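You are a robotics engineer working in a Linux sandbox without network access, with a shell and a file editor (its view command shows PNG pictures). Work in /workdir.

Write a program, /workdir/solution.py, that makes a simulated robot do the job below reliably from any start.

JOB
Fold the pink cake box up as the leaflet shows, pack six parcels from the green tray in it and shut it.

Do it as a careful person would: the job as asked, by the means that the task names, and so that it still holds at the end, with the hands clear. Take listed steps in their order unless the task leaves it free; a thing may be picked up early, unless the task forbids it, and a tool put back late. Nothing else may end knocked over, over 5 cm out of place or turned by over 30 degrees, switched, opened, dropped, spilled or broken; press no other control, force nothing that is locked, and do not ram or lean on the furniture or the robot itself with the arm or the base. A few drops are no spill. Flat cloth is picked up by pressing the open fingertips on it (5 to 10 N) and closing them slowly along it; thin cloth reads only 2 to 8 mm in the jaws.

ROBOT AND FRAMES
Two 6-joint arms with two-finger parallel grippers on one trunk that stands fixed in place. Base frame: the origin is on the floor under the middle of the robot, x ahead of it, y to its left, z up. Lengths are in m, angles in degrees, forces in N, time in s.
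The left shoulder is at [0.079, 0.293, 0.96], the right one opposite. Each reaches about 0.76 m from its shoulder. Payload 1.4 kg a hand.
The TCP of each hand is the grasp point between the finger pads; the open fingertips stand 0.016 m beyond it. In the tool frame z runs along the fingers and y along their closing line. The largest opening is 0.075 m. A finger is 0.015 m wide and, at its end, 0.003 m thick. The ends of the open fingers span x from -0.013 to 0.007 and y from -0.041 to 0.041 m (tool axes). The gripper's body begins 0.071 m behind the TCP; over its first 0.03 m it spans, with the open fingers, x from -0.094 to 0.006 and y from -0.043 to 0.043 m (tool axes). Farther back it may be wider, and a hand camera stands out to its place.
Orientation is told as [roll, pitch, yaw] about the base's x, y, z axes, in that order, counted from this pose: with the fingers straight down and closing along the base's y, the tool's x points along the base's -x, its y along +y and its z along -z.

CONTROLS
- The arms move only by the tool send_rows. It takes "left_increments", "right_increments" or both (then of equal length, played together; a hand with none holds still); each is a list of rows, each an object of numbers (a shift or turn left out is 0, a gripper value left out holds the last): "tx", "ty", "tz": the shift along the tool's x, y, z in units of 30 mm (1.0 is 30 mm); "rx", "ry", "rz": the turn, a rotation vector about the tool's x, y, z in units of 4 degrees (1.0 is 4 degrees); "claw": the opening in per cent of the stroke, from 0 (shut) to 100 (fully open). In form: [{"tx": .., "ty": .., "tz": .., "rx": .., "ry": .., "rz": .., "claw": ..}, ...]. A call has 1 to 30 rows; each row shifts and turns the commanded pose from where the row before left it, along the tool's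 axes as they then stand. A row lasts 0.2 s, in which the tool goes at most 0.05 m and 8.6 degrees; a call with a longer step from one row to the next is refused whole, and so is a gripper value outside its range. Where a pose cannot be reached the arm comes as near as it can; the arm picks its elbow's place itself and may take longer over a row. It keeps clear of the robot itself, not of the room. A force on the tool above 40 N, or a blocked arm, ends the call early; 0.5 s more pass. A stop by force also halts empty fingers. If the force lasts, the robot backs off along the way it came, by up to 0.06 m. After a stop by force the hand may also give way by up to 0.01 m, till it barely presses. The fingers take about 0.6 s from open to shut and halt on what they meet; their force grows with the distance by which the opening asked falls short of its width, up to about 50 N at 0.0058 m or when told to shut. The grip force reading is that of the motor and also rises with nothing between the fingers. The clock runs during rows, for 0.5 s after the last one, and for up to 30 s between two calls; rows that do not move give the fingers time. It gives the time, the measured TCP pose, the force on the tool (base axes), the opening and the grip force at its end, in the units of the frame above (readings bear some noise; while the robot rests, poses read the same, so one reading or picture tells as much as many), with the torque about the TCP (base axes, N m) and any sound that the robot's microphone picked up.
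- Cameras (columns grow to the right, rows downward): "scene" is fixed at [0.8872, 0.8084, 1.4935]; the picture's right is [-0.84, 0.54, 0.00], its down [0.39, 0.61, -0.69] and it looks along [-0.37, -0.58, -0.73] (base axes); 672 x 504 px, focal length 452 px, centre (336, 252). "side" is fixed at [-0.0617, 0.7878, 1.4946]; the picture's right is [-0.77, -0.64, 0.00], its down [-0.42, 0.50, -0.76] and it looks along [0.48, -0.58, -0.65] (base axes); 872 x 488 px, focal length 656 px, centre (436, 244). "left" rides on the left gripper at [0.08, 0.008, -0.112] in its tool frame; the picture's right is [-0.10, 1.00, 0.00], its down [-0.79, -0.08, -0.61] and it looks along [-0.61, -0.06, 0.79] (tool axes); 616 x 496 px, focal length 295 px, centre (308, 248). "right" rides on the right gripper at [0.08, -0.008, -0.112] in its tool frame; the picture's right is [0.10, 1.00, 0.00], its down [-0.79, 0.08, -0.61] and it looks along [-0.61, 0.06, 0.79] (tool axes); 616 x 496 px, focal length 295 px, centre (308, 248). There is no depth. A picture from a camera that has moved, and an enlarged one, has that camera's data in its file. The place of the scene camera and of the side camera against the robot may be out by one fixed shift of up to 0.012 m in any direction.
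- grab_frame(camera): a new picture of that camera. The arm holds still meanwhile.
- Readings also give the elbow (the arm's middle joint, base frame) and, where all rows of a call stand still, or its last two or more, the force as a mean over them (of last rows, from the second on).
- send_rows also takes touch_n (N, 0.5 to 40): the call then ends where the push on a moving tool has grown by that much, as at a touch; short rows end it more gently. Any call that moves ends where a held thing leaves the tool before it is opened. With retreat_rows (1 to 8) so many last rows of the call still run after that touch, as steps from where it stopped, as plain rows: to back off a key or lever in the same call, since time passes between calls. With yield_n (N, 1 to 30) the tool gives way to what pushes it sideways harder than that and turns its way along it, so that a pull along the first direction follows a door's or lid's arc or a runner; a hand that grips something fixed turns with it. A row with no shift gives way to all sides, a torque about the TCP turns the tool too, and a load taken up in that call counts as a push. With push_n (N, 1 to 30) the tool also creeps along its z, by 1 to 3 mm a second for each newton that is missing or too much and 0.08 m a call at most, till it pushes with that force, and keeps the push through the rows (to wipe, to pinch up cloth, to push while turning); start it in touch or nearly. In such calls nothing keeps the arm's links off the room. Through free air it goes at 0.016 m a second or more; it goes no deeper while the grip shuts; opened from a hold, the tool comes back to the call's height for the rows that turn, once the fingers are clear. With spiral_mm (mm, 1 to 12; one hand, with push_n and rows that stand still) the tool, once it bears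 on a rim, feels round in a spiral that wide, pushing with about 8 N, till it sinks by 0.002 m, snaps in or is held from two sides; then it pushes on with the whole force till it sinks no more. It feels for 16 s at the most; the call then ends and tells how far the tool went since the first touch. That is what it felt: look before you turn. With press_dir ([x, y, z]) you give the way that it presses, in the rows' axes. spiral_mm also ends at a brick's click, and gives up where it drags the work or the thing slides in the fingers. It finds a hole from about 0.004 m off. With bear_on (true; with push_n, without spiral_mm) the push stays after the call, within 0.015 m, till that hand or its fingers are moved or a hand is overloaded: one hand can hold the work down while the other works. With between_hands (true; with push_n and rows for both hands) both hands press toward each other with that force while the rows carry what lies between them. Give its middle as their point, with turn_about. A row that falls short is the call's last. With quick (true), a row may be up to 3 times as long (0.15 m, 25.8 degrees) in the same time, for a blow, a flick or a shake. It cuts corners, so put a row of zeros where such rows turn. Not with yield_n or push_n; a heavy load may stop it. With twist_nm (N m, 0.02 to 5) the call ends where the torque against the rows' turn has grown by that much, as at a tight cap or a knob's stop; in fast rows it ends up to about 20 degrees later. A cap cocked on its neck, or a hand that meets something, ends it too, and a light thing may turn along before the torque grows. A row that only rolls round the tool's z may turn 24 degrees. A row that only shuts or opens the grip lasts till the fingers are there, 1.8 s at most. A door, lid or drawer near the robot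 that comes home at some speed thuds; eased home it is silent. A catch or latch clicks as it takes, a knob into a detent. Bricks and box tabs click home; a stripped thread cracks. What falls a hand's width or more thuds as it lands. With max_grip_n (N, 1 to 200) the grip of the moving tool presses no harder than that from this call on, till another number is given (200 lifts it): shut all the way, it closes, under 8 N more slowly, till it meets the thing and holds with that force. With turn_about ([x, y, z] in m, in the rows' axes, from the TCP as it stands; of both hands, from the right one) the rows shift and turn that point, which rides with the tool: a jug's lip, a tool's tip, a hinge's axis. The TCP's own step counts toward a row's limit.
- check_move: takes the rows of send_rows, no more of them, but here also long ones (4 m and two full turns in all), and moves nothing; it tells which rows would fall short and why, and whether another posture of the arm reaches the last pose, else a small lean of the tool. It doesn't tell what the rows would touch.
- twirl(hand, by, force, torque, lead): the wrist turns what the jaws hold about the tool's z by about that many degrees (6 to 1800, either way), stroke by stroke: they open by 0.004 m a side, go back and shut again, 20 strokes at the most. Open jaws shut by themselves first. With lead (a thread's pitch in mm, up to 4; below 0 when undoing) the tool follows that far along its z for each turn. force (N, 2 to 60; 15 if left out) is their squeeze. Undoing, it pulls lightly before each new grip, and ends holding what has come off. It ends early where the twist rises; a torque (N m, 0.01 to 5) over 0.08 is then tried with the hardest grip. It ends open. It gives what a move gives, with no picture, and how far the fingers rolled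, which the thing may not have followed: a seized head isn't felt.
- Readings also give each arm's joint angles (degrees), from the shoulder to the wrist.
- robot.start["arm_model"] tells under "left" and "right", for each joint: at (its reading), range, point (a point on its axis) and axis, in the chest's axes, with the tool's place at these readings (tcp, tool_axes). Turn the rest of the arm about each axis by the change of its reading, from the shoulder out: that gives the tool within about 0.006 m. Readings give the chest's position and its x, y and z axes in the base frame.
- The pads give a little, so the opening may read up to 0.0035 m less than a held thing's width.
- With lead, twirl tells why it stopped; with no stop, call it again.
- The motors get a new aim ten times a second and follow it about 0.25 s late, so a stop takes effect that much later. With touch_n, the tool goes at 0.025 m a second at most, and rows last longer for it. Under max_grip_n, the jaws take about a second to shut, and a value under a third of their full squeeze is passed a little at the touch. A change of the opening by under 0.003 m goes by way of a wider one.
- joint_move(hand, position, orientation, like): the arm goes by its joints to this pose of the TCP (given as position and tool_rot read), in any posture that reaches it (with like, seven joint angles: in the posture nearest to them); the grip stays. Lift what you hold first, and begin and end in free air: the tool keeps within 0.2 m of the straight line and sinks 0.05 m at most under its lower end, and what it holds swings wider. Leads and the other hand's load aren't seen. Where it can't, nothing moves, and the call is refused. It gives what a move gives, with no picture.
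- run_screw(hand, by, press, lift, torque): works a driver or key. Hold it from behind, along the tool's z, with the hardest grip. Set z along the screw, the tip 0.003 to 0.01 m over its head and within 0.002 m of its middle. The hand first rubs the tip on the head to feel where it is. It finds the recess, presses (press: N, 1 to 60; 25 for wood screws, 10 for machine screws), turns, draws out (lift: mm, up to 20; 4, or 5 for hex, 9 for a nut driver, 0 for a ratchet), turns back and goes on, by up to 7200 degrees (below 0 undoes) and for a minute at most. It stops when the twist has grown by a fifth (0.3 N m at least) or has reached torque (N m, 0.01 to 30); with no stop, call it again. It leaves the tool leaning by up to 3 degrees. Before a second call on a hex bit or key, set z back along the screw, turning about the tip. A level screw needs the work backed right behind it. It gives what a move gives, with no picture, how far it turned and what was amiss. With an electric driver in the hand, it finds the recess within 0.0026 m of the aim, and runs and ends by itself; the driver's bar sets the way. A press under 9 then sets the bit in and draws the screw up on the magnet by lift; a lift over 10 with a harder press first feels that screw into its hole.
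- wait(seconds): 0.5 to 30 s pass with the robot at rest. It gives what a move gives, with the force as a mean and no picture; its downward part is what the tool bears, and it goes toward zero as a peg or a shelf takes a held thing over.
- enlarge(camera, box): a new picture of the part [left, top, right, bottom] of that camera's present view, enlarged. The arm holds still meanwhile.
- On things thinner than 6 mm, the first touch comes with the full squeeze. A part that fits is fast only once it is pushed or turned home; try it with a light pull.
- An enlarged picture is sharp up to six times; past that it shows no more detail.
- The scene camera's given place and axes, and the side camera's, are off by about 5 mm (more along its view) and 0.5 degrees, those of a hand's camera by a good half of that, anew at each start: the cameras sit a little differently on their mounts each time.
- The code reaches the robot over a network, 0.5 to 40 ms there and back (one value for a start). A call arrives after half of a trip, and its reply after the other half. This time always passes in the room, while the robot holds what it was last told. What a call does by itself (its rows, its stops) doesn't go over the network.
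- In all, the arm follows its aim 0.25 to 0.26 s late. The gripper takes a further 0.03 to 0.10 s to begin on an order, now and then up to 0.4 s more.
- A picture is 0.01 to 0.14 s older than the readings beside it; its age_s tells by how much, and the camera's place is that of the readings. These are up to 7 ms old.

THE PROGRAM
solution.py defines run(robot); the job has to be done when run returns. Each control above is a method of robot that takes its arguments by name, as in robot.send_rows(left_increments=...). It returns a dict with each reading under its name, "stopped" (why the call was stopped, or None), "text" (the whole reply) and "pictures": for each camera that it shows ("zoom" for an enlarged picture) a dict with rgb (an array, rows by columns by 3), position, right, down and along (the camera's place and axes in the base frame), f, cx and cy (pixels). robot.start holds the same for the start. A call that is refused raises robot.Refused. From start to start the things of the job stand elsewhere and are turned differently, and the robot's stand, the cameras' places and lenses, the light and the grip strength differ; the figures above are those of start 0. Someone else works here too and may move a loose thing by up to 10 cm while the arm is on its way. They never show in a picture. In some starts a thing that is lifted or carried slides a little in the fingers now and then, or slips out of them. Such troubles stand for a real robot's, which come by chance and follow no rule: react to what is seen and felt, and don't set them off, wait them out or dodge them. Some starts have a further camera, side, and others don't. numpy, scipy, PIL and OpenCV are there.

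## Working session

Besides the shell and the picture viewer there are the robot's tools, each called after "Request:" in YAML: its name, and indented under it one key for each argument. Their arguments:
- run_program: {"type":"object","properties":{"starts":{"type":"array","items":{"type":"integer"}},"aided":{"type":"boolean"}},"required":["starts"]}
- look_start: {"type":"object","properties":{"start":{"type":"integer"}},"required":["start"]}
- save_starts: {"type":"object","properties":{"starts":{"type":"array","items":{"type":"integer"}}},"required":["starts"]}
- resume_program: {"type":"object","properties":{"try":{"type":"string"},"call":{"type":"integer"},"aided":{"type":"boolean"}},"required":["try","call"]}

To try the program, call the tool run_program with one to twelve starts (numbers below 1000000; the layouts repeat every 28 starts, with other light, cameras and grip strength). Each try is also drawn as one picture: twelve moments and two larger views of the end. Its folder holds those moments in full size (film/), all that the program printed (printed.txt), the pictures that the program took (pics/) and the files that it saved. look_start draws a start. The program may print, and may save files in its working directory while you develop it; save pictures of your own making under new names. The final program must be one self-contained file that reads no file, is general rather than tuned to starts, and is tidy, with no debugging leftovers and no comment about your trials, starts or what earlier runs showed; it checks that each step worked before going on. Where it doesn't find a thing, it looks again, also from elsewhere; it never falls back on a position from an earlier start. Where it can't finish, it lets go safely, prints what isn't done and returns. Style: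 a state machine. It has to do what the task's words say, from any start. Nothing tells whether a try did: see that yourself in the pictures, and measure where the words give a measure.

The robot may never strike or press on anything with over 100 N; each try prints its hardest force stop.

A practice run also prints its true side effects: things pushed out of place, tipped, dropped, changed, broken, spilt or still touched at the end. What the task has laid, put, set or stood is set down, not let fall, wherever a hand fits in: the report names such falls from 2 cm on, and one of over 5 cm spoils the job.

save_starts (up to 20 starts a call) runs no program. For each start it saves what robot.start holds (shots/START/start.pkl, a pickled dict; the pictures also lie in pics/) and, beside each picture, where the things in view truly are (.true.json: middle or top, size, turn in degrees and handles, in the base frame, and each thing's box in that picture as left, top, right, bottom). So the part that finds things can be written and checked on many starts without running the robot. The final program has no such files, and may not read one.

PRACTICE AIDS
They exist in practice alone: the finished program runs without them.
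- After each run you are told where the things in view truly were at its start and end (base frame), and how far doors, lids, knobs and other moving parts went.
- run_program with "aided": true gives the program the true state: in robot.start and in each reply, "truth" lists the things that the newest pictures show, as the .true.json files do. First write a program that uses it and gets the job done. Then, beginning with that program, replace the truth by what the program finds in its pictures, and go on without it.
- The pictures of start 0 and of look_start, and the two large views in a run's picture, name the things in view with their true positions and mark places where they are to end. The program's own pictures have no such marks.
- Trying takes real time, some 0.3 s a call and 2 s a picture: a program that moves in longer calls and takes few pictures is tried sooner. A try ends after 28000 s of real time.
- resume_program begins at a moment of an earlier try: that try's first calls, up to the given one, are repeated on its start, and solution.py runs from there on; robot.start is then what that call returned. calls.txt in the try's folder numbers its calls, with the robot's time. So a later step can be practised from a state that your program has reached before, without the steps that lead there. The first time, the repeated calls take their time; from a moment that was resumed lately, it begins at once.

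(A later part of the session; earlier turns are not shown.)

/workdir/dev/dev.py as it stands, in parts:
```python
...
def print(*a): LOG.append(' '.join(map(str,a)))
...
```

```bash
cd /workdir && cat src/4_sight.py
```

```text
# ---------------------------------------------------------------- seeing
HINGES = [name for name in PANELS if name != 'floor']
# The state that the pictures keep up to date: errors of both arms and of the scene camera, the box's
# turn and place, the angles of its creases, and the play in the arm at the latest picture.
ERRORS = {'left': slice(0, 48), 'right': slice(48, 96)}
SCENE, BOX, CREASES, PLAY = slice(96, 102), slice(102, 108), slice(108, 122), slice(122, 128)
STATES = 128


def sample(image, pixels):
    pixels = (np.atleast_3d(pixels) if pixels.ndim > 2 else pixels[None]).astype(np.float32) - 0.5
    return cv2.remap(image, pixels[..., 0], pixels[..., 1], cv2.INTER_LINEAR, borderMode=cv2.BORDER_REPLICATE)


class View:
    """A picture, and where its camera stood."""

    def __init__(self, world, camera, picture):
        self.world, self.arm = world, world.arms.get(camera)
        self.rgb, self.f = picture['rgb'], picture['f']
        self.centre = np.array([picture['cx'], picture['cy']])
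        self.given = (np.array(picture['position']),
                      nearest_rotation(np.column_stack([picture[k] for k in ('right', 'down', 'along')])))
        self.log = np.log(self.rgb.astype(np.float32) + 25)
        self.locate()
        self.hidden = self.behind_robot()

    def locate(self):
        """Update the camera's true pose, and how it turns and shifts with the state."""
        state, slopes = self.world.state, np.zeros((6, STATES))
        if self.arm is None:
            self.axes, self.place = turn(state[SCENE][:3]) @ self.given[1], self.given[0] + state[SCENE][3:]
            slopes[:, SCENE] = np.eye(6)
        else:
            arm, first = self.arm, ERRORS[self.arm.name].start
            place, axes = arm.corrected(*self.given)
            tcp, tool, points, joint_axes, links = arm.true_chain(arm.joints)
            mount, play = arm.errors[MOUNT], state[PLAY]
            place, axes = place + tool @ mount[3:], turn(tool @ mount[:3]) @ axes
            self.place = tcp + turn(play[:3]) @ (place - tcp) + play[3:]
            self.axes = turn(play[:3]) @ axes
            for i, torque in enumerate(arm.weight_torques(arm.joints)):
                k = first + 6 * i
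                slopes[:3, k:k + 3] = slopes[3:, k + 3:k + 6] = links[i]
                slopes[3:, k:k + 3] = cross(links[i].T, place - points[i]).T
                slopes[:, first + SAG.start + i] = torque * np.r_[joint_axes[i], cross(joint_axes[i], place - points[i])]
            k = first + MOUNT.start
            slopes[:3, k:k + 3] = slopes[3:, k + 3:k + 6] = tool
            slopes[:, PLAY] = np.eye(6)
            slopes[3:, PLAY.start:PLAY.start + 3] = cross(np.eye(3), place - tcp).T
        self.slopes = slopes

    def depth(self, points):
        return (points - self.place) @ self.axes[:, 2]

    def project(self, points):
        seen = (points - self.place) @ self.axes
        return self.centre + self.f * seen[..., :2] / np.maximum(seen[..., 2:], 0.004)

    def on_level(self, pixels, height):
        """Where the rays of these pixels meet a level plane."""
        rays = np.concatenate([(pixels - self.centre) / self.f, np.ones_like(pixels[..., :1])], -1) @ self.axes.T
        return self.place + rays * (height - self.place[2]) / np.minimum(rays[..., 2:], -1e-3)

    def pixel_slopes(self, points, normals):
        """Pixels that the points move along the normals for each metre in the room."""
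        seen = (points - self.place) @ self.axes
        slope = np.column_stack([normals, -(normals * seen[:, :2]).sum(1) / seen[:, 2]]) * self.f / seen[:, 2:]
        return slope @ self.axes.T

    def behind_robot(self):
        mask = np.zeros(self.rgb.shape[:2], np.uint8)
        for arm in self.world.arms.values():
            for body in arm.bodies()[:4 if arm is self.arm else None]:
                if (self.depth(body) > 0.02).all() or arm is self.arm:
                    corners = np.clip(self.project(body), -5000, 5000).astype(np.int32)
                    cv2.fillConvexPoly(mask, cv2.convexHull(corners), 1)
        return cv2.dilate(mask, np.ones((13, 13))) > 0

    def shows(self, points):
        """Which of the points lie in the picture and not behind the robot."""
        pixels, (height, width) = self.project(points), self.hidden.shape
        shown = (self.depth(points) > 0.03) & (pixels > 3).all(1) & (pixels < [width - 3, height - 3]).all(1)
        shown[shown] = ~self.hidden[pixels[shown, 1].astype(int), pixels[shown, 0].astype(int)]
        return shown


class World:
    """What is known of the arms' errors and of the box; every picture refines it (a Kalman filter)."""

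    def __init__(self, start):
        self.state, self.cover = np.zeros(STATES), np.zeros((STATES, STATES))
        self.arms = {name: Arm(name, start, self.state[part]) for name, part in ERRORS.items()}
        for name, part in ERRORS.items():
            self.cover[part, part] = self.arms[name].error_spread()
        self.doubt(SCENE, [np.radians(0.6)] * 3 + [0.01] * 3)
        self.doubt(BOX, [1e-3] * 3 + [1e-4] * 3)
        self.doubt(CREASES, [0.3] * len(HINGES))
        self.state[BOX.stop - 1] = TABLE + CARD / 2

    def doubt(self, part, spread):
        self.cover[part, part] += np.diag(np.square(spread))

    def box_may_move(self, distance, degrees):
        self.doubt(BOX, [0, 0, np.radians(degrees), distance, distance, 0])

    def expect(self, hinge, angle, spread):
        k = CREASES.start + HINGES.index(hinge)
        self.state[k], self.cover[k], self.cover[:, k] = angle, 0, 0
        self.cover[k, k] = spread ** 2

    @property
    def angles(self):
        return dict(zip(HINGES, self.state[CREASES]))

    @property
    def box_axes(self):
        tilt_x, tilt_y, yaw = self.state[BOX][:3]
        return turn([tilt_x, tilt_y, 0]) @ turn([0, 0, yaw])

    @property
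    def box_place(self):
        return self.state[BOX][3:].copy()

    def in_room(self, points):
        return self.box_place + np.asarray(points) @ self.box_axes.T

    def in_box(self, points):
        return (np.asarray(points) - self.box_place) @ self.box_axes

    def frames(self, angles=None):
        axes, place = self.box_axes, self.box_place
        return {name: (axes @ fold, place + axes @ shift)
                for name, (fold, shift) in panel_frames(angles or self.angles).items()}

    def edges(self, view, frames, which=slice(None)):
        """Edge points on the card's face toward the camera: place, pixel, pixel normal, and whether seen."""
        owner = EDGE_OWNER[which]
        folds, shifts = (np.array(v)[owner] for v in zip(*frames.values()))
        points = np.einsum('nij,nj->ni', folds, EDGE_PLACE[which]) + shifts
        outward, face = np.einsum('nij,nj->ni', folds, EDGE_NORMAL[which]), folds[:, :, 2]
        rays = view.place - points
        facing = (rays * face).sum(1) / np.linalg.norm(rays, axis=1)
        points = points + face * np.sign(facing)[:, None] * CARD / 2
        pixels = view.project(points)
        along = view.project(points + 1e-4 * cross(face, outward)) - pixels
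        normals = along[:, ::-1] * [1, -1] / (np.linalg.norm(along, axis=1, keepdims=True) + 1e-12)
        normals *= np.sign((normals * (view.project(points + 1e-4 * outward) - pixels)).sum(1))[:, None]
        seen = view.shows(points) & (np.abs(facing) > 0.1)
        for index, (name, (fold, shift)) in enumerate(frames.items()):
            eye, ends = (view.place - shift) @ fold, (points - shift) @ fold
            through = seen & (owner != index) & (ends[:, 2] * eye[2] < 0)
            share = ends[through, 2:] / (ends[through, 2:] - eye[2])
            seen[through] = ~inside(PANELS[name][3], ends[through] + share * (eye - ends[through]))
        return points, pixels, normals, seen

    def edge_slopes(self, view, frames, points, normals, owner):
        """How far the edge points move along their pixel normals with each part of the state."""
        pull = view.pixel_slopes(points, normals)
        slopes = -np.hstack([cross(points - view.place, pull), pull]) @ view.slopes
        slopes[:, BOX] = np.hstack([cross(points - self.box_place, pull), pull])
        for index, name in enumerate(PANELS):
            mine = owner == index
            while PANELS[name][0] and mine.any():
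                (fold, shift), (parent, hinge, out, _) = frames[name], PANELS[name]
                motion = cross(fold @ cross(out, UP), points[mine] - fold @ hinge - shift)
                slopes[mine, CREASES.start + HINGES.index(name)] = np.radians((motion * pull[mine]).sum(1))
                name = parent
        return slopes

    def fresh_play(self):
        self.state[PLAY], self.cover[PLAY], self.cover[:, PLAY] = 0, 0, 0
        self.doubt(PLAY, [np.radians(0.12)] * 3 + [0.0004] * 3)

    def fit_box(self, view, reaches=(12, 12, 8, 8, 5, 5, 3, 3, 3)):
        """Lay the model's edges on those in the picture. Returns the share found and the number looked for."""
        self.fresh_play()
        before, known = self.state.copy(), np.linalg.inv(self.cover)
        pinkness = cv2.GaussianBlur(np.clip(view.log[..., 2] - view.log[..., 1], -0.3, 0.08), (0, 0), 2)
        blue = cv2.GaussianBlur(view.log[..., 2], (0, 0), 0.7)
        for reach in reaches:
            view.locate()
            frames = self.frames()
            points, pixels, normals, seen = self.edges(view, frames)
            if seen.sum() < 20:
                self.state[:] = before
                return 0., 0
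            image, clear = (pinkness, 0.02) if reach > 6 else (blue, 0.05)
            offsets, strengths = find_steps(image, pixels[seen], normals[seen], reach)
            slopes = self.edge_slopes(view, frames, points[seen], normals[seen], EDGE_OWNER[seen])
            trust, step = np.clip(strengths / clear, 0, 1), np.zeros(STATES)
            for _ in range(5):
                misses = offsets - slopes @ step
                weights = trust / (1 + (4 * misses / reach) ** 2) ** 2 / (reach / 2.5) ** 2
                information = known + slopes.T @ (slopes * weights[:, None])
                step = np.linalg.solve(information, slopes.T @ (weights * offsets) - known @ (self.state - before))
            self.state += step
        self.cover = np.linalg.inv(information)
        self.cover = (self.cover + self.cover.T) / 2
        view.locate()
        return np.mean((np.abs(misses) < 1.2) & (trust > 0.5)), seen.sum()

    def aim_roughly(self, view, degrees):
        """Turn a camera of uncertain aim till the card's outline falls on pink."""
        pinkness = cv2.GaussianBlur(np.clip(view.log[..., 2] - view.log[..., 1], -0.3, 0.08), (0, 0), 2.5)
        _, pixels, normals, seen = self.edges(view, self.frames())
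        rays = np.column_stack([(pixels[seen] - view.centre) / view.f, np.ones(seen.sum())])
        steps = np.radians(np.arange(-degrees, degrees + 0.1))

        def score(change):
            turned = rays @ turn(change)
            moved = view.centre + view.f * turned[:, :2] / turned[:, 2:]
            return (sample(pinkness, moved - 4 * normals[seen]) - sample(pinkness, moved + 4 * normals[seen])).sum()

        if seen.sum() > 20:
            best = max(((a, b, c) for a in steps for b in steps for c in np.radians([-3, 0, 3])), key=score)
            self.measure(view.slopes[:3], view.axes @ best, np.radians(1.5))
            view.locate()

    def measure(self, slopes, misses, spread):
        gain = self.cover @ slopes.T @ np.linalg.inv(slopes @ self.cover @ slopes.T + spread ** 2 * np.eye(len(misses)))
        self.state += gain @ misses
        self.cover = self.cover - gain @ slopes @ self.cover

    def fit_fingertips(self, view):
        """Find the open fingertips in a hand's own picture: they tell how its camera is mounted."""
        arm, found = view.arm, 0
        grey = cv2.GaussianBlur(view.log.mean(2), (0, 0), 0.8)
        for side in (1, -1):
            self.fresh_play()
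            view.locate()
            tcp, tool = arm.pose
            corners = (mm((5, 7.2, -10), (5, 2.7, 15), (5, 2, 16), (5, 0.4, 16), (4, 0, 16), (-6, 0, 16), (-18, 0, 3))
                       + [0, arm.opening / 2, 0]) * [1, side, 1]
            pixels = view.project(tcp + corners @ tool.T)
            line = np.vstack([np.linspace(a, b, n + 2)[1:-1] for a, b, n in zip(pixels, pixels[1:], (10, 2, 4, 2, 6, 4))])
            normals = np.vstack([[unit([(b - a)[1], (a - b)[0]])] * n
                                 for a, b, n in zip(pixels, pixels[1:], (10, 2, 4, 2, 6, 4))]) * -side
            shift = np.zeros(2)
            for reach, pitch in ((24, 1), (1.5, 0.125)):
                shifts = shift + np.stack(np.meshgrid(*[np.arange(-reach, reach + 0.01, pitch)] * 2), -1).reshape(-1, 2)
                moved = line + shifts[:, None]
                contrast = sample(grey, moved + normals) - sample(grey, moved - normals)
                score = np.minimum(contrast, 0.25 if pitch == 1 else 9).mean(1)
                shift = shifts[score.argmax()]
            if np.percentile(contrast[score.argmax()], 15) > 0.15:
                apex = np.repeat([tcp + tool @ corners[2]], 2, 0)
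                pull = view.pixel_slopes(apex, np.eye(2))
                slopes, k = np.zeros((2, STATES)), ERRORS[arm.name].start + MOUNT.start
                slopes[:, k:k + 6] = -np.hstack([cross(apex - view.place, pull) @ tool, pull @ tool])
                self.measure(slopes, shift, 0.5)
                found += 1
        view.locate()
        return found


def find_steps(image, pixels, normals, reach):
    """Along each normal, how far off the image falls most steeply, and by how much."""
    steps = np.arange(-reach, reach + 0.1, 0.5)
    profile = sample(image, pixels[:, None] + steps[:, None] * normals[:, None])
    falls, steps = profile[:, :-2] - profile[:, 2:], steps[1:-1]
    best = np.clip((falls * np.exp(-0.5 * (steps / reach) ** 2)).argmax(1), 1, len(steps) - 2)
    left, middle, right = (falls[np.arange(len(best)), best + k] for k in (-1, 0, 1))
    between = np.clip(0.5 * (left - right) / np.minimum(left - 2 * middle + right, -1e-9), -1, 1)
    return steps[best] + 0.5 * between, middle


def table_grid(pitch):
    """Points of a map of the table, rows along x and columns along y."""
    x, y = np.meshgrid(np.arange(0.0, 0.96, pitch), np.arange(-0.7, 0.85, pitch), indexing='ij')
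    return np.stack([x, y, np.full_like(x, TABLE + CARD)], -1)


def find_blank(views, pitch=0.005):
    """Place, turn and quality of the flat blank's best match in a map of what is pink."""
    grid = table_grid(pitch)
    votes = np.zeros(grid.shape[:2], np.float32)
    for view in views:
        red, green, blue = np.moveaxis(sample(view.log, view.project(grid)), -1, 0)
        pink = np.minimum((blue - green + 0.08) / 0.1, (red - green - 0.05) / 0.1)
        pink = np.where(green > np.log(262), (blue - green + 0.05) / 0.05, pink)
        votes += np.clip(pink, -1, 1) * view.shows(grid.reshape(-1, 3)).reshape(votes.shape)
    votes, half, best = np.clip(votes, -1, 1), int(0.37 / pitch), (-np.inf,)
    padded = np.pad(votes, half)
    for yaw in range(0, 360, 3):
        shape = np.zeros((2 * half + 1,) * 2, np.uint8)
        for *_, outline in PANELS.values():
            corners = outline @ about(UP, yaw)[:2, :2].T / pitch + half
            cv2.fillPoly(shape, [np.round(corners[:, ::-1] * 16).astype(np.int32)], 1, shift=4)
        stencil = 2 * shape.astype(np.float32) - cv2.dilate(shape, np.ones((9, 9)))
        scores = cv2.matchTemplate(padded, stencil, cv2.TM_CCORR) / np.abs(stencil).sum()
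        if scores.max() > best[0]:
            best = scores.max(), grid[np.unravel_index(scores.argmax(), scores.shape)], yaw
    return best[1], (best[2] + 180) % 360 - 180, best[0]
```

```bash
cd /workdir && cat src/5_motion.py dev/dev.py dev/common.py; cat b p build.py
```

```text
# ---------------------------------------------------------------- moving
def between(start, end, share):
    (p0, r0), (p1, r1) = start, end
    return p0 + share * (p1 - p0), r0 @ turn(share * turn_vector(r0.T @ r1))


def pose_gap(start, end):
    return np.linalg.norm(end[0] - start[0]), np.degrees(np.linalg.norm(turn_vector(start[1].T @ end[1])))


def raised(pose, height):
    return pose[0] + height * UP, pose[1]


class Mover:
    """Takes true poses of the hands and turns them into rows."""

    def __init__(self, robot, world):
        self.robot, self.world, self.arms = robot, world, world.arms
        self.aims = {name: arm.joints.copy() for name, arm in self.arms.items()}
        self.trims = {name: np.zeros(3) for name in self.arms}
        self.reply = robot.start

    def call(self, control, **arguments):
        reply = getattr(self.robot, control)(**arguments)
        if 'left_position' in reply:
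            self.reply = reply
            for arm in self.arms.values():
                arm.read(reply)
        return reply

    def rest(self, seconds=0.5):
        self.call('wait', seconds=seconds)

    def view(self, camera):
        return View(self.world, camera, self.call('grab_frame', camera=camera)['pictures'][camera])

    def aim(self, name):
        """The true pose that the hand was last sent to."""
        return self.arms[name].true_chain(self.aims[name])[:2]

    def resume_from_reading(self, name):
        arm = self.arms[name]
        arm.command, self.aims[name], self.trims[name] = arm.reading, arm.joints.copy(), np.zeros(3)

    def along_lines(self, name, poses, speed=0.1, seed=None):
        """Joint angles for each row of a way along straight lines through the poses."""
        arm, joints = self.arms[name], self.aims[name] if seed is None else seed
        way, start = [], arm.true_chain(joints)[:2]
        for end in poses:
            distance, degrees = pose_gap(start, end)
            count = max(1, int(np.ceil(max(distance / (0.2 * speed), degrees / min(7., 100 * speed)) - 0.05)))
            for share in np.arange(1, count + 1) / count:
                last, joints = joints, arm.solve(*between(start, end, share), joints)
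                if joints is None or np.abs(joints - last).max() > 0.6:
                    raise Trouble(f'the {name} hand cannot reach {np.round(end[0], 3)}')
                way.append(joints)
            start = end
        return way

    def along_joints(self, name, start, end):
        chain, way = self.arms[name].chain, [start]
        for share in np.linspace(0, 1, 121)[1:]:
            joints = start + share * (end - start)
            distance, degrees = pose_gap(chain(way[-1])[:2], chain(joints)[:2])
            if distance > 0.036 or degrees > 6 or share == 1:
                way.append(joints)
        return way[1:]

    def play(self, ways, claws=None, **options):
        """Send the hands along their ways of joint angles together. Returns why they were stopped, if so."""
        length = max(map(len, ways.values()))
        for first in range(0, length, 30):
            rows = {}
            for name, way in ways.items():
                arm, rows[name] = self.arms[name], []
                claw = np.atleast_1d((claws or {}).get(name, []))
                for k in range(first, min(first + 30, length)):
                    self.aims[name] = way[min(k, len(way) - 1)]
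                    (p0, r0), (p1, r1) = arm.command, arm.chain(self.aims[name])[:2]
                    arm.command = p1 + self.trims[name], r1
                    values = np.r_[(arm.command[0] - p0) @ r0 / 0.03, np.degrees(turn_vector(r0.T @ r1)) / 4]
                    row = dict(zip(('tx', 'ty', 'tz', 'rx', 'ry', 'rz'), map(float, values)))
                    if len(claw):
                        row['claw'] = float(np.clip(100 * claw[min(k, len(claw) - 1)] / STROKE, 0, 100))
                    rows[name].append(row)
            reply = self.call('send_rows', **{name + '_increments': r for name, r in rows.items()}, **options)
            stopped = reply['stopped'] or ('out of reach' if 'out of reach' in reply['text'] else None)
            for name in ways:
                distance, degrees = pose_gap(self.arms[name].command, self.arms[name].reading)
                if stopped or distance > 0.09 or degrees > 28:
                    self.resume_from_reading(name)
                    stopped = stopped or 'the arm did not follow'
            if stopped:
                return stopped
        return None

    def line(self, name, poses, speed=0.1, opening=None, **options):
        claws = None if opening is None else {name: opening}
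        return self.play({name: self.along_lines(name, poses, speed)}, claws, **options)

    def grip(self, name, opening, **options):
        return self.play({name: [self.aims[name]]}, {name: opening}, **options)

    def way_to(self, name, pose, height=0.14):
        """Up, over by the joints, and down to the pose."""
        arm, start = self.arms[name], self.aim(name)
        goal = arm.solve(*pose)
        if goal is None:
            raise Trouble(f'the {name} hand cannot reach {np.round(pose[0], 3)}')
        up, down = self.way_up(name, self.aims[name], height), self.way_up(name, goal, height)
        return up[1:] + self.along_joints(name, up[-1], down[-1]) + down[-2::-1]

    def way_up(self, name, joints, height):
        arm, way = self.arms[name], [joints]
        tcp, tool = arm.true_chain(joints)[:2]
        rise = TABLE + height - tcp[2]
        for lift in np.linspace(0, rise, int(np.ceil(max(rise, 0) / 0.025)) + 1)[1:]:
            higher = arm.solve(tcp + lift * UP, tool, way[-1])
            way.append(way[-1] + [0, -0.06, 0, 0, 0, 0] if higher is None else higher)
        return way

    def travel(self, goals, openings=None, height=0.14):
        ways = {name: self.way_to(name, pose, height) for name, pose in goals.items()}
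        return self.play({name: way + way[-1:] * 2 for name, way in ways.items()}, openings)

    def settle(self, name, pose, within=0.0008, tries=4):
        """Make up for friction and sag till the free hand truly stands at the pose."""
        arm = self.arms[name]
        for _ in range(tries):
            miss = pose[0] - arm.pose[0]
            if np.linalg.norm(miss) < within:
                break
            self.trims[name] = self.trims[name] + 0.8 * np.clip(self.aim(name)[0] - arm.pose[0], -0.01, 0.01)
            self.line(name, [pose, pose])
        return np.linalg.norm(pose[0] - arm.pose[0])

# ======== dev only
import pickle, base64, zlib
np.set_printoptions(suppress=True,linewidth=200,precision=2)
LOG=[]
def print(*a): LOG.append(' '.join(map(str,a)))
def save(n,im): cv2.imwrite(n,im[...,::-1])
class Spy:
    def __init__(s,robot,n=0): s._r=robot; s.n=n; s.start=robot.start; s.Refused=robot.Refused; s.log=[]; s.truth=None
    def __getattr__(s,k):
        f=getattr(s._r,k)
        def g(**a):
            r=f(**a); s.n+=1
            s.log.append((s.n,k,{x:y for x,y in a.items()},{x:y for x,y in r.items() if x not in('pictures',)}))
            if r.get('truth'): s.truth=r['truth']
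            if r.get('stopped'): print('  STOP',s.n,r['stopped'][:90])
            for l in r['text'].split('\n'):
                if not l.startswith(('stop','left_','right_','chest','time','taken')) and 'joints allow' not in l and 'times; it' not in l: print('  >',s.n,l[:200])
            return r
        return g
def tang(spy):
    return ' '.join('%s=%.1f'%(''.join(w[0] for w in t['name'].split()[3:]),t['now']) for t in spy.truth or [] if 'now' in t and abs(t['now'])>0.5)+' | '+str([(t['centre'],t['yaw'],t['tilt']) for t in spy.truth or [] if t['name']=='pink cake box'])
SHOTS=[]
def snap(m,tag,at=(0,0,0.03),half=0.2,hand=None):
    w=m.world; c=SCENECAM[0]; d=w.in_room(at)-c['position']; z=d@c['along']
    u,v=c['cx']+c['f']*(d@c['right'])/z,c['cy']+c['f']*(d@c['down'])/z; r=c['f']*half/z
    im=m.robot.enlarge(camera='scene',box=[float(x) for x in(u-r,v-.75*r,u+r,v+.75*r)])['pictures']['zoom']['rgb'].copy()
    cv2.putText(im,f'{m.robot.n} {tag}',(5,25),0,0.8,(255,255,0),2); SHOTS.append(im)
    print(m.robot.n,tag,tang(m.robot))
    if hand: SHOTS.append(m.robot.grab_frame(camera=hand)['pictures'][hand]['rgb'])
def show(m,h,tag=''):
    w=m.world; a=w.arms[h]; p,R=a.pose; c,C=m.aim(h)
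    print('  ',m.robot.n,h[0],tag,'tip',(w.in_box(p+R@[0,0,.016])*1e3+[0,0,1.5]).round(1),'err',((p-c)@w.box_axes*1e3).round(1),np.degrees(turn_vector(R@C.T)@w.box_axes).round(1),'F',(a.force@w.box_axes).round(1),'w',a.opening,m.reply[h+'_finger_force'])
def tips(m,h,tag=''):
    w=m.world; a=w.arms[h]; p,R=a.pose
    print('  ',m.robot.n,h[0],tag,*[(w.in_box(p+R@[0,s*a.opening/2,.016])*1e3+[0,0,1.5]).round(1) for s in(1,-1)],'F',(a.force@w.box_axes).round(1),'w',a.opening,m.reply[h+'_finger_force'])
def grid(ims,n=3,size=(480,360)):
    ims=[cv2.resize(i,size,interpolation=cv2.INTER_AREA) for i in ims]; ims+= [ims[0]*0]*(-len(ims)%n)
    return np.vstack([np.hstack(ims[i:i+n]) for i in range(0,len(ims),n)])
SCENECAM=[]; CHECKS={}
def checkpoint(m,tag,extra=None):
    w=m.world
    CHECKS[tag]=pickle.dumps(dict(n=m.robot.n,start={k:v for k,v in START[0].items() if k not in('pictures','truth')},cam=SCENECAM[0],state=w.state,cover=w.cover,aims=m.aims,trims=m.trims,cmd={h:a.command for h,a in w.arms.items()},reply={k:v for k,v in m.reply.items() if k not in('pictures','truth')},extra=extra))
    print('CHECK',tag,m.robot.n)
START=[]
def begin(robot):
    if RESUME:
        d=pickle.loads(zlib.decompress(base64.b64decode(RESUME))); spy=Spy(robot,d['n']); START.append(d['start']); SCENECAM.append(d['cam'])
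        w=World(d['start']); w.state[:]=d['state']; w.cover=d['cover']; m=Mover(spy,w); m.aims=d['aims']; m.trims=d['trims']; m.reply=d['reply']
        for h,a in w.arms.items(): a.read(d['reply']); a.command=d['cmd'][h]
        return m,d['extra']
    spy=Spy(robot); START.append(robot.start); SCENECAM.append({k:v for k,v in robot.start['pictures']['scene'].items() if k!='rgb'})
    return Mover(spy,World(robot.start)),None
def finish(m):
    for k in range(0,len(SHOTS),9): save(f'shots{k//9}.png',grid(SHOTS[k:k+9]))
    pickle.dump(CHECKS,open('checks.pkl','wb')); pickle.dump(m.robot.log,open('log.pkl','wb'))
    open('log.txt','w').write('\n'.join(LOG)+'\n')
def run(robot):
    m,extra=begin(robot)
    try: experiment(m,extra)
    except Exception:
        import traceback; print(traceback.format_exc()[-400:])
    finally: finish(m)

def hp(w,tip,heading,lean=(0,0),at=(0,0)):
    """tip: mm box frame (z over table); lean: fingers point toward +x,+y by degrees; at: tool x,y of ref point (mm)"""
    R=about(UP,np.degrees(w.state[BOX][2]))@turn(np.radians([lean[1],-lean[0],0]))@about(UP,heading)@FINGERS_DOWN
    p=w.in_room(mm(tip[0],tip[1],0)); p[2]=TABLE+tip[2]/1000
    return p-R@mm(at[0],at[1],16),R
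def park(m,h):
    s=1 if h=='left' else -1
    m.travel({h:(np.array([0.28,s*0.42,0.93]),about(UP,s*25)@FINGERS_DOWN)})
def calibrate(m):
    w=m.world; st=m.robot.start
    v=View(w,'scene',st['pictures']['scene'])
    p,y,s=find_blank([v]+[View(w,h,st['pictures'][h]) for h in('left','right')])
    w.state[BOX][2:5]=[np.radians(y),*p[:2]]; w.box_may_move(0.015,4); print(w.fit_box(v))
    for h,o,L in (('right','left',[((-40,-110,130),60,(10,15)),((-20,-80,90),100,(20,25)),((-60,-100,70),0,(10,0)),((-20,-40,70),50,(25,25))]),
                  ('left','right',[((-40,60,130),-60,(10,0)),((-80,0,80),0,(-10,0)),((-100,20,70),-90,(25,0)),((-20,150,90),50,(0,0)),((-100,20,70),-90,(0,0))])):
        park(m,o); n=0
        for tip,hd,lean in L:
            try: m.travel({h:hp(w,tip,hd,lean)},{h:STROKE},height=0.08)
            except Trouble as e: print(e); continue
            m.rest(); v=m.view(h)
            if n<2: w.fit_fingertips(v); w.aim_roughly(v,7-4*n)
            p0=w.in_box(w.arms[h].pose[0]); f=w.fit_box(v); n+=1
            print(h,'%.2f %d'%f,(w.in_box(w.arms[h].pose[0])-p0)*1e3)

def now(m,part):
    r=[t['now'] for t in m.robot.truth if t['name'].endswith(part)]
    return r[0] if r else None
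class Crease:
    """u outward, z over the hinge axis, s along (mm). tilt>0: fingers point outward"""
    def __init__(c,w,name,s=0,pitch=0,flip=1):
        parent,hinge,out,_=PANELS[name]; fold,shift=w.frames()[parent]
        c.w=w; c.out,c.up=fold@out,fold[:,2]; c.along=cross(c.out,c.up); c.o=fold@hinge+shift+c.along*s/1e3; c.flip=flip
        y=c.out*flip; z=-c.up
        c.R0=about(c.along,0)@about(c.out,pitch)@np.column_stack([cross(y,z),y,z])
        c.tipx=0 if abs(pitch)<1 else (5 if c.R0[:,0]@c.up<0 else -6)
    def pose(c,u,z,tilt,y=0):
        R=about(c.along,tilt)@c.R0
        return c.o+(u*c.out+z*c.up)/1e3-R@mm(c.tipx,y*c.flip,16),R
    def tips(c,m,h,tag=''):
        a=m.arms[h]; p,R=a.pose
        T=[(p+R@[c.tipx/1e3,k*c.flip*a.opening/2,.016]-c.o)*1e3 for k in(-1,1)]
        print('  ',m.robot.n,h[0],tag,'A',*[np.array([t@c.out,t@c.up]).round(1) for t in T],'s %.1f'%(T[0]@c.along),'tilt %.1f'%np.degrees(np.arctan2(R[:,2]@c.out,-R[:,2]@c.up)),'F',np.array([a.force@c.out,a.force@c.up]).round(1),'w',a.opening,m.reply[h+'_finger_force'],tang(m.robot).split('|')[0])
def rows(m,h,poses,claws=None,push=None,**o):
    way=[];j=m.aims[h]
    for p in poses:
        j=m.arms[h].solve(*p,j)
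        if j is None: raise Trouble('reach %d/%d'%(len(way),len(poses)))
        way.append(j if push is None else m.arms[h].pushing(j,*push[min(len(way),len(push)-1)]))
    return m.play({h:way},None if claws is None else {h:np.array(claws)/1e3},**o)
def span(c,L,th,uA,press):
    t=np.radians(th); B=L*np.array([np.cos(t),np.sin(t)])+0.8*np.array([np.sin(t),-np.cos(t)]); d=B-[uA,1.5]
    op=np.hypot(*d); return c.pose(uA,1.5-press,np.degrees(np.arctan2(d[1],d[0])),-op/2),op
def pinch(c,th,r,lift=0):
    t=np.radians(th); return c.pose(r*np.cos(t),r*np.sin(t)+lift,th-90)

def joints(m,h):
    arm=m.arms[h]; tcp,tool,pts,ax,_=arm.chain(arm.joints); J=np.vstack([cross(ax,tcp-pts).T,ax.T]); p,R=arm.command
    e=np.linalg.solve(J,np.r_[arm.reading[0]-p,turn_vector(arm.reading[1]@R.T)])
    print('        e',np.degrees(e),'t',J.T@np.r_[arm.force,m.reply[h+'_moment']])
def lift(m,h,c,L,top,F=23,S=18):
    uA=L-69.; op=74
    P=lambda z:c.pose(uA-1,1.5+z,-3.5,-op/2)
    A=lambda op,k=1,b=0:(-UP*F*k,mm(c.tipx,-c.flip*(op/2+1.5)*(1-2*b),16))
    m.travel({h:P(15)},{h:op/1e3},height=0.1); m.settle(h,P(7))
    rows(m,h,[P(4),P(1),P(0),P(0),P(0),P(0),P(0)],push=[A(op,k,.3) for k in(0,0,0,.2,.6,1,1)]); c.tips(m,h,'pressed')
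    op=L-uA; p=c.pose(uA,1.5,-3.5,-op/2)
    rows(m,h,[p]*6,[0],[A(op,1,.25)],max_grip_n=S); c.tips(m,h,'shut')
    SS=[span(c,L,t,uA+t/20,0) for t in [0,3]+list(np.linspace(7,top,int((top-7)/5)+1))]; p,op=SS[-1]; rows(m,h,[x[0] for x in SS],None,[A(x[1]) for x in SS]); c.tips(m,h,'top')
    ok=m.reply[h+'_finger_force']>3
    p=p[0]+p[1]@mm(0,c.flip*(74-op)/2,0),p[1]
    rows(m,h,[p]*5+[raised(p,.005)],[74],[A(74,k) for k in(1,1,.7,.35,0)],max_grip_n=200); c.tips(m,h,'open'); m.line(h,[raised(p,.04)]); c.tips(m,h,'released')
    return ok
def take(m,h,c,L,a,lean,op=44):
    th=90-lean; d=np.array([np.cos(np.radians(th)),np.sin(np.radians(th))]); n=np.array([d[1],-d[0]])
    E=lambda a:L*np.array([np.cos(np.radians(a)),np.sin(np.radians(a))])+1.5*np.array([np.sin(np.radians(a)),-np.cos(np.radians(a))])
    depth=min(30,(E(a)[1]-3.5)/d[1])
    G=lambda a,op,off=0,back=0:c.pose(*(E(a)+off*n+(back-depth)*d),-lean,op/2)
    W=lambda a:3/np.cos(np.radians(th-a))+depth*np.tan(np.radians(th-a))
    m.line(h,[raised(G(a,op,6,45),.02),G(a,op,6,35),G(a,op,3),G(a,op,3)],opening=op/1e3); c.tips(m,h,'around')
    ws=np.linspace(op,W(a)+1,4)[1:]
    rows(m,h,[G(a,x,1) for x in ws]+[G(a,ws[-1],1)],list(ws)); c.tips(m,h,'touch')
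    ws=np.linspace(ws[-1],0,max(2,int(ws[-1]/3.2)+1))[1:]; aa=np.linspace(a,th,50)
    P=[G(np.interp(x+2,W(aa)[::-1],aa[::-1]),max(3,x+2)) for x in ws]
    rows(m,h,P+P[-1:]*2,list(ws)); c.tips(m,h,'pinched')
    return L-depth
def swing(m,h,c,th,goal,r=25):
    rows(m,h,[pinch(c,x,r) for x in np.linspace(th,goal,int(abs(goal-th)/5)+2)]+[pinch(c,goal,r)],[0]); c.tips(m,h,'swung %d'%goal)
#!/bin/bash
cd /workdir; cat dev/common.py dev/$1.py > dev/x.py; ./build.py dev/x.py $2 $3
#!/bin/bash
d=$(ls -d /workdir/runs/* | tail -1); [ -n "$1" ] && d=$(ls -d /workdir/runs/$1* | tail -1); echo $d; cat $d/log.txt | cut -c1-${W:-200}; rm -f /workdir/pics/shots*; cp $d/shots*.png /workdir/pics/ 2>/dev/null
#!/usr/bin/env python3
"""build.py [experiment.py [run_dir checkpoint]]"""
import sys,glob,pickle,base64,zlib
s=''.join(open(f).read() for f in sorted(glob.glob('/workdir/src/*.py')))
if len(sys.argv)>1:
    res=''
    if len(sys.argv)>2:
        b=pickle.load(open(f'/workdir/runs/{sys.argv[2]}/checks.pkl','rb'))[sys.argv[3]]; res=base64.b64encode(zlib.compress(b)).decode(); print('resume call',pickle.loads(b)['n'])
    s+=open('/workdir/dev/dev.py').read()+open(sys.argv[1]).read()+f'\nRESUME="{res}"\n'
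compile(s,'s','exec'); open('/workdir/solution.py','w').write(s)
```

```bash
cd /workdir && ls pics runs shots/0 shots/0/pics && cat runs/023_start18/log.txt | cut -c1-220 && ls runs/023_start18 && python3 -c "
import json
d=json.load(open('shots/18/pics/000_scene.true.json'))
for t in (d if isinstance(d,list) else d.get('things',d)): print(t)
" | cut -c1-420
```

```text
pics:
g.png
rect.png
sheet0.png
sheet12.png
sheet24.png
shots0.png

runs:
003_start21
004_start7
005_start12
006_start0
007_start18
007_start4
008_start18
009_start18
010_start18
011_start18
012_start18
013_start18
014_start18
015_start18
016_start18
017_start18
018_start18
019_start18
020_start18
021_start18
022_start18
023_start18

shots/0:
pics
start.pkl

shots/0/pics:
000_left.json
000_left.png
000_left.true.json
000_right.json
000_right.png
000_right.true.json
000_scene.json
000_scene.png
000_scene.true.json
000_side.json
000_side.png
000_side.true.json
(np.float64(0.9444444444444444), np.int64(126)) [0.42 0.11 0.72] 23.075959583352546
   49 l around A [ 3.6 28.5] [38.9  2.4] s 8.3 tilt -36.5 F [ 7.9 11. ] w 0.0439 0.3 ls=23.5 
   50 l touch A [20.7 13.2] [32.6  4.2] s 1.8 tilt -37.2 F [-1.2  3.9] w 0.0149 0.4 ls=18.1 
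   51 l pinched A [13.1 26.9] [16.5 24.2] s 3.2 tilt -38.6 F [ 0.8 -1.5] w 0.0043 14.1 ls=41.5 
   52 l swung 90 A [-18.9  36.6] [-16.6  36.4] s -0.9 tilt -3.5 F [-1.  11.7] w 0.0023 51.8 ls=84.2 
53 90 ls=84.2 | [([0.451, 0.115, 0.721], 6.0, 0)]
   54 l swung 55 A [ 9.4 31. ] [11.  29.8] s -1.1 tilt -35.9 F [-0.8  6.2] w 0.002 51.7 ls=53.4 
   55 l open A [-10.5  43.7] [38.6  9.7] s 0.1 tilt -34.8 F [-0.2  2. ] w 0.0597 0.1 ls=41.7 
[0.439, 0.111, 0.721] 4.0 ls=41.7 | [([0.439, 0.111, 0.721], 4.0, 0)]
(np.float64(0.9080459770114943), np.int64(261)) [0.43 0.11 0.72] 41.37733266794517
   58 l around A [-13.4  33.5] [21.3  7.2] s 3.2 tilt -37.2 F [0.1 1.4] w 0.0436 0.1 ls=41.7 
   59 l touch A [ 8.  16.1] [15.2 10.4] s 1.9 tilt -38.3 F [-0.8  1.9] w 0.0092 0.1 ls=38.5 
   60 l pinched A [ 5.3 19. ] [ 6.9 17.8] s 2.6 tilt -39.0 F [-0.2  0. ] w 0.002 51.9 ls=50.6 
   61 l swung 90 A [-13.3  22.6] [-11.3  22.5] s 1.5 tilt -2.4 F [1.1 6. ] w 0.002 52.1 ls=86.8 
   62 l held A [-13.1  22.6] [-11.1  22.6] s 1.4 tilt -2.3 F [0.6 6.6] w 0.002 52.1 ls=86.9 
63 90 ls=86.9 | [([0.454, 0.113, 0.721], 5.0, 0)]
   64 l swung 55 A [ 5.5 19.7] [ 7.2 18.6] s 1.4 tilt -34.7 F [-1.6  3.6] w 0.002 51.9 ls=54.9 
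   65 l open A [-17.   35.8] [31.8  1.6] s 3.5 tilt -35.1 F [0.5 3.9] w 0.0597 0.1 ls=50.0 
[0.447, 0.11, 0.721] 4.0 ls=50.0 | [([0.447, 0.11, 0.721], 4.0, 0)]
(np.float64(0.9078947368421053), np.int64(228)) [0.44 0.11 0.72] 50.005186775163224
   68 l around A [-19.2  37.8] [15.8 11.3] s 3.4 tilt -37.1 F [1.2 1.4] w 0.0439 0.0 ls=50.0 
   69 l touch A [ 5.1 19.5] [ 9.  16.4] s 1.7 tilt -38.0 F [-1.2  3.5] w 0.005 2.4 ls=46.1 
   70 l pinched A [ 4.1 20.2] [ 5.6 18.9] s 1.1 tilt -38.9 F [-0.4  4.1] w 0.002 52.1 ls=50.5 
   71 l swung 110 A [-23.4  22.6] [-21.4  23.1] s -0.5 tilt 17.2 F [-4.7 14.2] w 0.002 51.9 ls=106.4 
72 110 ls=106.4 | [([0.464, 0.112, 0.721], 5.0, 0)]
   73 l swung 65 A [ 5.3 22.6] [ 7.1 21.8] s 7.2 tilt -24.9 F [ 4.5 13.4] w 0.002 52.4 ls=64.7 
   74 l open A [-19.7  29.5] [34.8  5.1] s 2.9 tilt -24.2 F [1.4 4. ] w 0.0597 0.0 ls=56.0 
[0.451, 0.113, 0.721] 3.0 ls=56.0 | [([0.451, 0.113, 0.721], 3.0, 0)]
(np.float64(0.9517543859649122), np.int64(228)) [0.44 0.12 0.72] 55.5557728582384
   77 l around A [-21.7  35.1] [14.9 11.5] s 4.8 tilt -32.9 F [1.8 2. ] w 0.0436 0.0 ls=56.0 
   78 l touch A [ 4.5 19. ] [ 8.7 16.2] s 2.2 tilt -34.2 F [-0.2  2.5] w 0.005 0.3 ls=51.8 
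   79 l pinched A [ 3.7 19.1] [ 5.4 18. ] s 2.5 tilt -34.8 F [-0.4  2.9] w 0.002 52.1 ls=54.8 
   80 l swung 122 A [-15.2  18.1] [-13.5  19.1] s 1.5 tilt 31.9 F [2.5 5. ] w 0.002 52.4 ls=121.6 
81 122 ls=121.6 | [([0.453, 0.114, 0.721], 4.0, 0)]
   82 l swung 77 A [13.9 22. ] [15.9 21.6] s 9.7 tilt -9.1 F [ 2.8 19.7] w 0.002 51.9 ls=81.2 
   83 l open A [-24.4  23.4] [34.4 11.3] s 2.2 tilt -11.7 F [1.1 4.8] w 0.0601 0.0 ls=63.4 
[0.445, 0.115, 0.722] 4.0 ls=63.5 | [([0.445, 0.115, 0.722], 4.0, 0)]
(np.float64(0.8693467336683417), np.int64(199)) [0.44 0.12 0.72] 61.86282896349957
   86 l around A [-26.  33.] [13.8 14.4] s 3.1 tilt -25.1 F [2.2 2. ] w 0.0439 0.0 ls=63.4 
   87 l touch A [ 0.7 20.1] [ 5.1 17.8] s 0.8 tilt -26.9 F [0.4 2. ] w 0.005 0.5 ls=61.8 
   88 l pinched A [ 1.3 19.7] [ 3.1 18.8] s 0.4 tilt -27.2 F [-0.5  2.4] w 0.002 51.6 ls=62.6 
   89 l swung 122 A [-16.   17.2] [-14.3  18.2] s 1.3 tilt 31.7 F [1.4 5.9] w 0.002 52.4 ls=121.6 
   90 l held A [-14.8  17.3] [-13.1  18.4] s 1.5 tilt 32.1 F [0.2 5.2] w 0.002 52.0 ls=121.9 
91 122 ls=121.9 | [([0.449, 0.117, 0.721], 5.0, 0)]
   92 l swung 77 A [12.1 21.4] [14.  21.1] s 9.3 tilt -9.7 F [ 3.9 16.6] w 0.002 52.0 ls=80.8 
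   93 l open A [-24.6  24.2] [34.5 12. ] s 2.2 tilt -11.7 F [1.1 3.5] w 0.0604 0.0 ls=71.9 
[0.435, 0.118, 0.721] 4.0 ls=71.9 | [([0.435, 0.118, 0.721], 4.0, 0)]
(np.float64(0.28), np.int64(200)) [0.44 0.12 0.72] 72.94179840234264
CHECK near 95
calls.txt
checks.pkl
film
film.png
log.pkl
log.txt
pics
printed.txt
shots0.png
solution.py
{'name': 'pink cake box', 'centre': [0.433, 0.112, 0.721], 'size': [0.189, 0.173, 0.003], 'yaw': 5.0, 'tilt': 0, 'foot_top_z': [0.72, 0.723], 'box': [280, 257, 390, 319]}
{'name': 'parcel', 'centre': [0.474, -0.32, 0.733], 'size': [0.064, 0.036, 0.019], 'yaw': 89.0, 'tilt': 0, 'foot_top_z': [0.724, 0.743], 'box': [331, 166, 347, 183]}
{'name': 'pink cake box inside', 'top': [0.433, 0.114, 0.723], 'size': [0.162, 0.136], 'yaw': 5.0}
{'name': 'parcel', 'centre': [0.481, -0.227, 0.733], 'size': [0.064, 0.036, 0.019], 'yaw': 82.0, 'tilt': 0, 'foot_top_z': [0.724, 0.743], 'box': [322, 183, 342, 201]}
{'name': 'parcel', 'centre': [0.396, -0.315, 0.733], 'size': [0.064, 0.036, 0.019], 'yaw': 84.0, 'tilt': 0, 'foot_top_z': [0.724, 0.743], 'box': [360, 169, 378, 186]}
{'name': 'parcel', 'centre': [0.403, -0.221, 0.733], 'size': [0.064, 0.036, 0.019], 'yaw': 91.0, 'tilt': 0, 'foot_top_z': [0.724, 0.743], 'box': [356, 186, 372, 204]}
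{'name': 'parcel', 'centre': [0.318, -0.309, 0.733], 'size': [0.064, 0.036, 0.019], 'yaw': 88.0, 'tilt': 0, 'foot_top_z': [0.724, 0.743], 'box': [392, 172, 407, 189]}
{'name': 'parcel', 'centre': [0.325, -0.215, 0.733], 'size': [0.064, 0.036, 0.019], 'yaw': 83.0, 'tilt': 0, 'foot_top_z': [0.724, 0.743], 'box': [387, 189, 406, 208]}
{'name': 'pink cake box left front ear', 'centre': [0.324, -0.01, 0.721], 'handles': [[0.336, -0.032, 0.721]], 'moves': 'turns', 'axis': [-1.0, -0.09, 0.0], 'pivot': [0.321, 0.019, 0.721], 'now': -0.0, 'shut_open': [90.0, 0.0], 'box': [384, 243, 407, 260]}
{'name': 'pink cake box left side', 'centre': [0.315, 0.102, 0.721], 'moves': 'turns', 'axis': [-0.09, 1.0, 0.0], 'pivot': [0.339, 0.104, 0.721], 'now': 0.0, 'shut_open': [90.0, 0.0], 'box': [384, 260, 417, 319]}
{'name': 'pink cake box front wall', 'centre': [0.443, 0.001, 0.721], 'moves': 'turns', 'axis': [-1.0, -0.09, 0.0], 'pivot': [0.441, 0.026, 0.721], 'now': -0.0, 'shut_open': [90.0, 0.0], 'box': [290, 243, 385, 259]}
{'name': 'pink cake box wall top', 'centre': [0.445, -0.026, 0.721], 'moves': 'turns', 'axis': [-1.0, -0.09, 0.0], 'pivot': [0.445, -0.023, 0.721], 'now': -0.0, 'shut_open': [90.0, 0.0], 'box': [294, 241, 381, 245]}
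{'name': 'pink cake box inner wall', 'centre': [0.448, -0.054, 0.721], 'handles': [[0.449, -0.07, 0.721]], 'moves': 'turns', 'axis': [-1.0, -0.09, 0.0], 'pivot': [0.445, -0.03, 0.721], 'now': -0.0, 'shut_open': [90.0, 0.0], 'box': [295, 229, 381, 243]}
{'name': 'pink cake box left back ear', 'centre': [0.305, 0.212, 0.721], 'handles': [[0.313, 0.234, 0.721]], 'moves': 'turns', 'axis': [1.0, 0.09, 0.0], 'pivot': [0.307, 0.185, 0.721], 'now': 0.0, 'shut_open': [90.0, 0.0], 'box': [391, 317, 418, 342]}
{'name': 'green tray', 'centre': [0.399, -0.268, 0.726], 'size': [0.2, 0.26, 0.012], 'yaw': 86.0, 'tilt': 0, 'foot_top_z': [0.72, 0.732], 'box': [308, 165, 421, 215]}
{'name': 'pink cake box back wall', 'centre': [0.424, 0.223, 0.721], 'moves': 'turns', 'axis': [1.0, 0.09, 0.0], 'pivot': [0.426, 0.199, 0.721], 'now': -0.0, 'shut_open': [90.0, 0.0], 'box': [277, 316, 391, 340]}
```

View /workdir/start0/pics/000_scene.png

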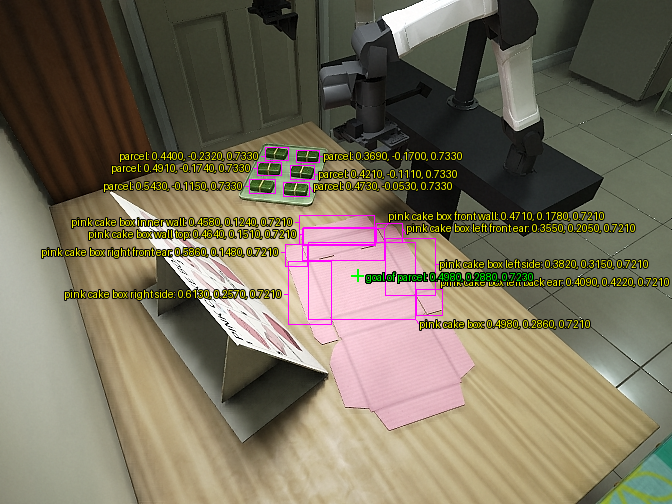

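```bash
cd /workdir && ls runs/00[3-6]*/pics | head -40; ls runs/00[3-6]*; cat dev/e8.py; cat dev/lib.py
```

```text
runs/003_start21/pics:
000_left.json
000_left.png
000_right.json
000_right.png
000_scene.json
000_scene.png
000_side.json
000_side.png
001_zoom.json
001_zoom.png
002_zoom.json
002_zoom.png
003_zoom.json
003_zoom.png
004_zoom.json
004_zoom.png
005_zoom.json
005_zoom.png
006_zoom.json
006_zoom.png
007_zoom.json
007_zoom.png
008_zoom.json
008_zoom.png

runs/004_start7/pics:
000_left.json
000_left.png
000_right.json
000_right.png
000_scene.json
000_scene.png
000_side.json
000_side.png
001_zoom.json
001_zoom.png
002_zoom.json
002_zoom.png
003_zoom.json
runs/003_start21:
calls.txt
film
film.png
pics
printed.txt
solution.py
z0.png
z1.png
z2.png
z3.png
z4.png
z5.png
z6.png
z7.png

runs/004_start7:
a.png
b.png
c.png
calls.txt
film
film.png
pics
printed.txt
solution.py

runs/005_start12:
calls.txt
film
film.png
pics
printed.txt
ps.pkl
solution.py

runs/006_start0:
calls.txt
d.pkl
film
film.png
pics
printed.txt
solution.py
def experiment(m,extra):
    w=m.world; h='left'; L=49.05
    m.rest(); w.box_may_move(.005,2); w.expect('near',now(m,'left side'),3); print(w.fit_box(m.view(h)),w.box_place,w.angles['near'])
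    c=Crease(w,'near',0,0,-1); at=w.in_box(c.o)
    for goal,hold in ((90,0),(90,10),(110,0),(122,0),(122,30)):
        a=now(m,'left side'); lean=min(38,90-a); r=take(m,h,c,L,a,lean); th=90-lean
        swing(m,h,c,th,goal,r)
        if hold: m.rest(hold); c.tips(m,h,'held')
        snap(m,str(goal),at,.13)
        swing(m,h,c,goal,max(55,goal-45),r)
        m.grip(h,.06); c.tips(m,h,'open'); m.line(h,[raised(m.aim(h),.04)])
        t=[t for t in m.robot.truth if t['name']=='pink cake box'][0]; print(t['centre'],t['yaw'],tang(m.robot))
        w.box_may_move(.005,2); w.expect('near',now(m,'left side'),3); print(w.fit_box(m.view(h)),w.box_place,w.angles['near']); c=Crease(w,'near',0,0,-1)
    checkpoint(m,'near')
import glob,pickle,sys,time
for _f in sorted(glob.glob('/workdir/src/*.py')): exec(compile(open(_f).read(),_f,'exec'))
np.set_printoptions(suppress=True,linewidth=200,precision=2)
def save(n,im): cv2.imwrite(n,im[...,::-1])
def overlay(w,v):
    im=v.rgb.copy(); _,px,_,seen=w.edges(v,w.frames())
    for u in px[seen]: cv2.circle(im,(int(u[0]),int(u[1])),1,(0,0,255),-1)
    cs,_=cv2.findContours(v.hidden.astype('u1'),cv2.RETR_LIST,cv2.CHAIN_APPROX_SIMPLE); cv2.drawContours(im,cs,-1,(0,255,0),1)
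    return im
def grid(ims,n=3,size=None):
    size=size or ims[0].shape[1::-1]
    ims=[cv2.resize(i,size,interpolation=cv2.INTER_AREA) for i in ims]; ims+= [ims[0]*0]*(-len(ims)%n)
    return np.vstack([np.hstack(ims[i:i+n]) for i in range(0,len(ims),n)])
```

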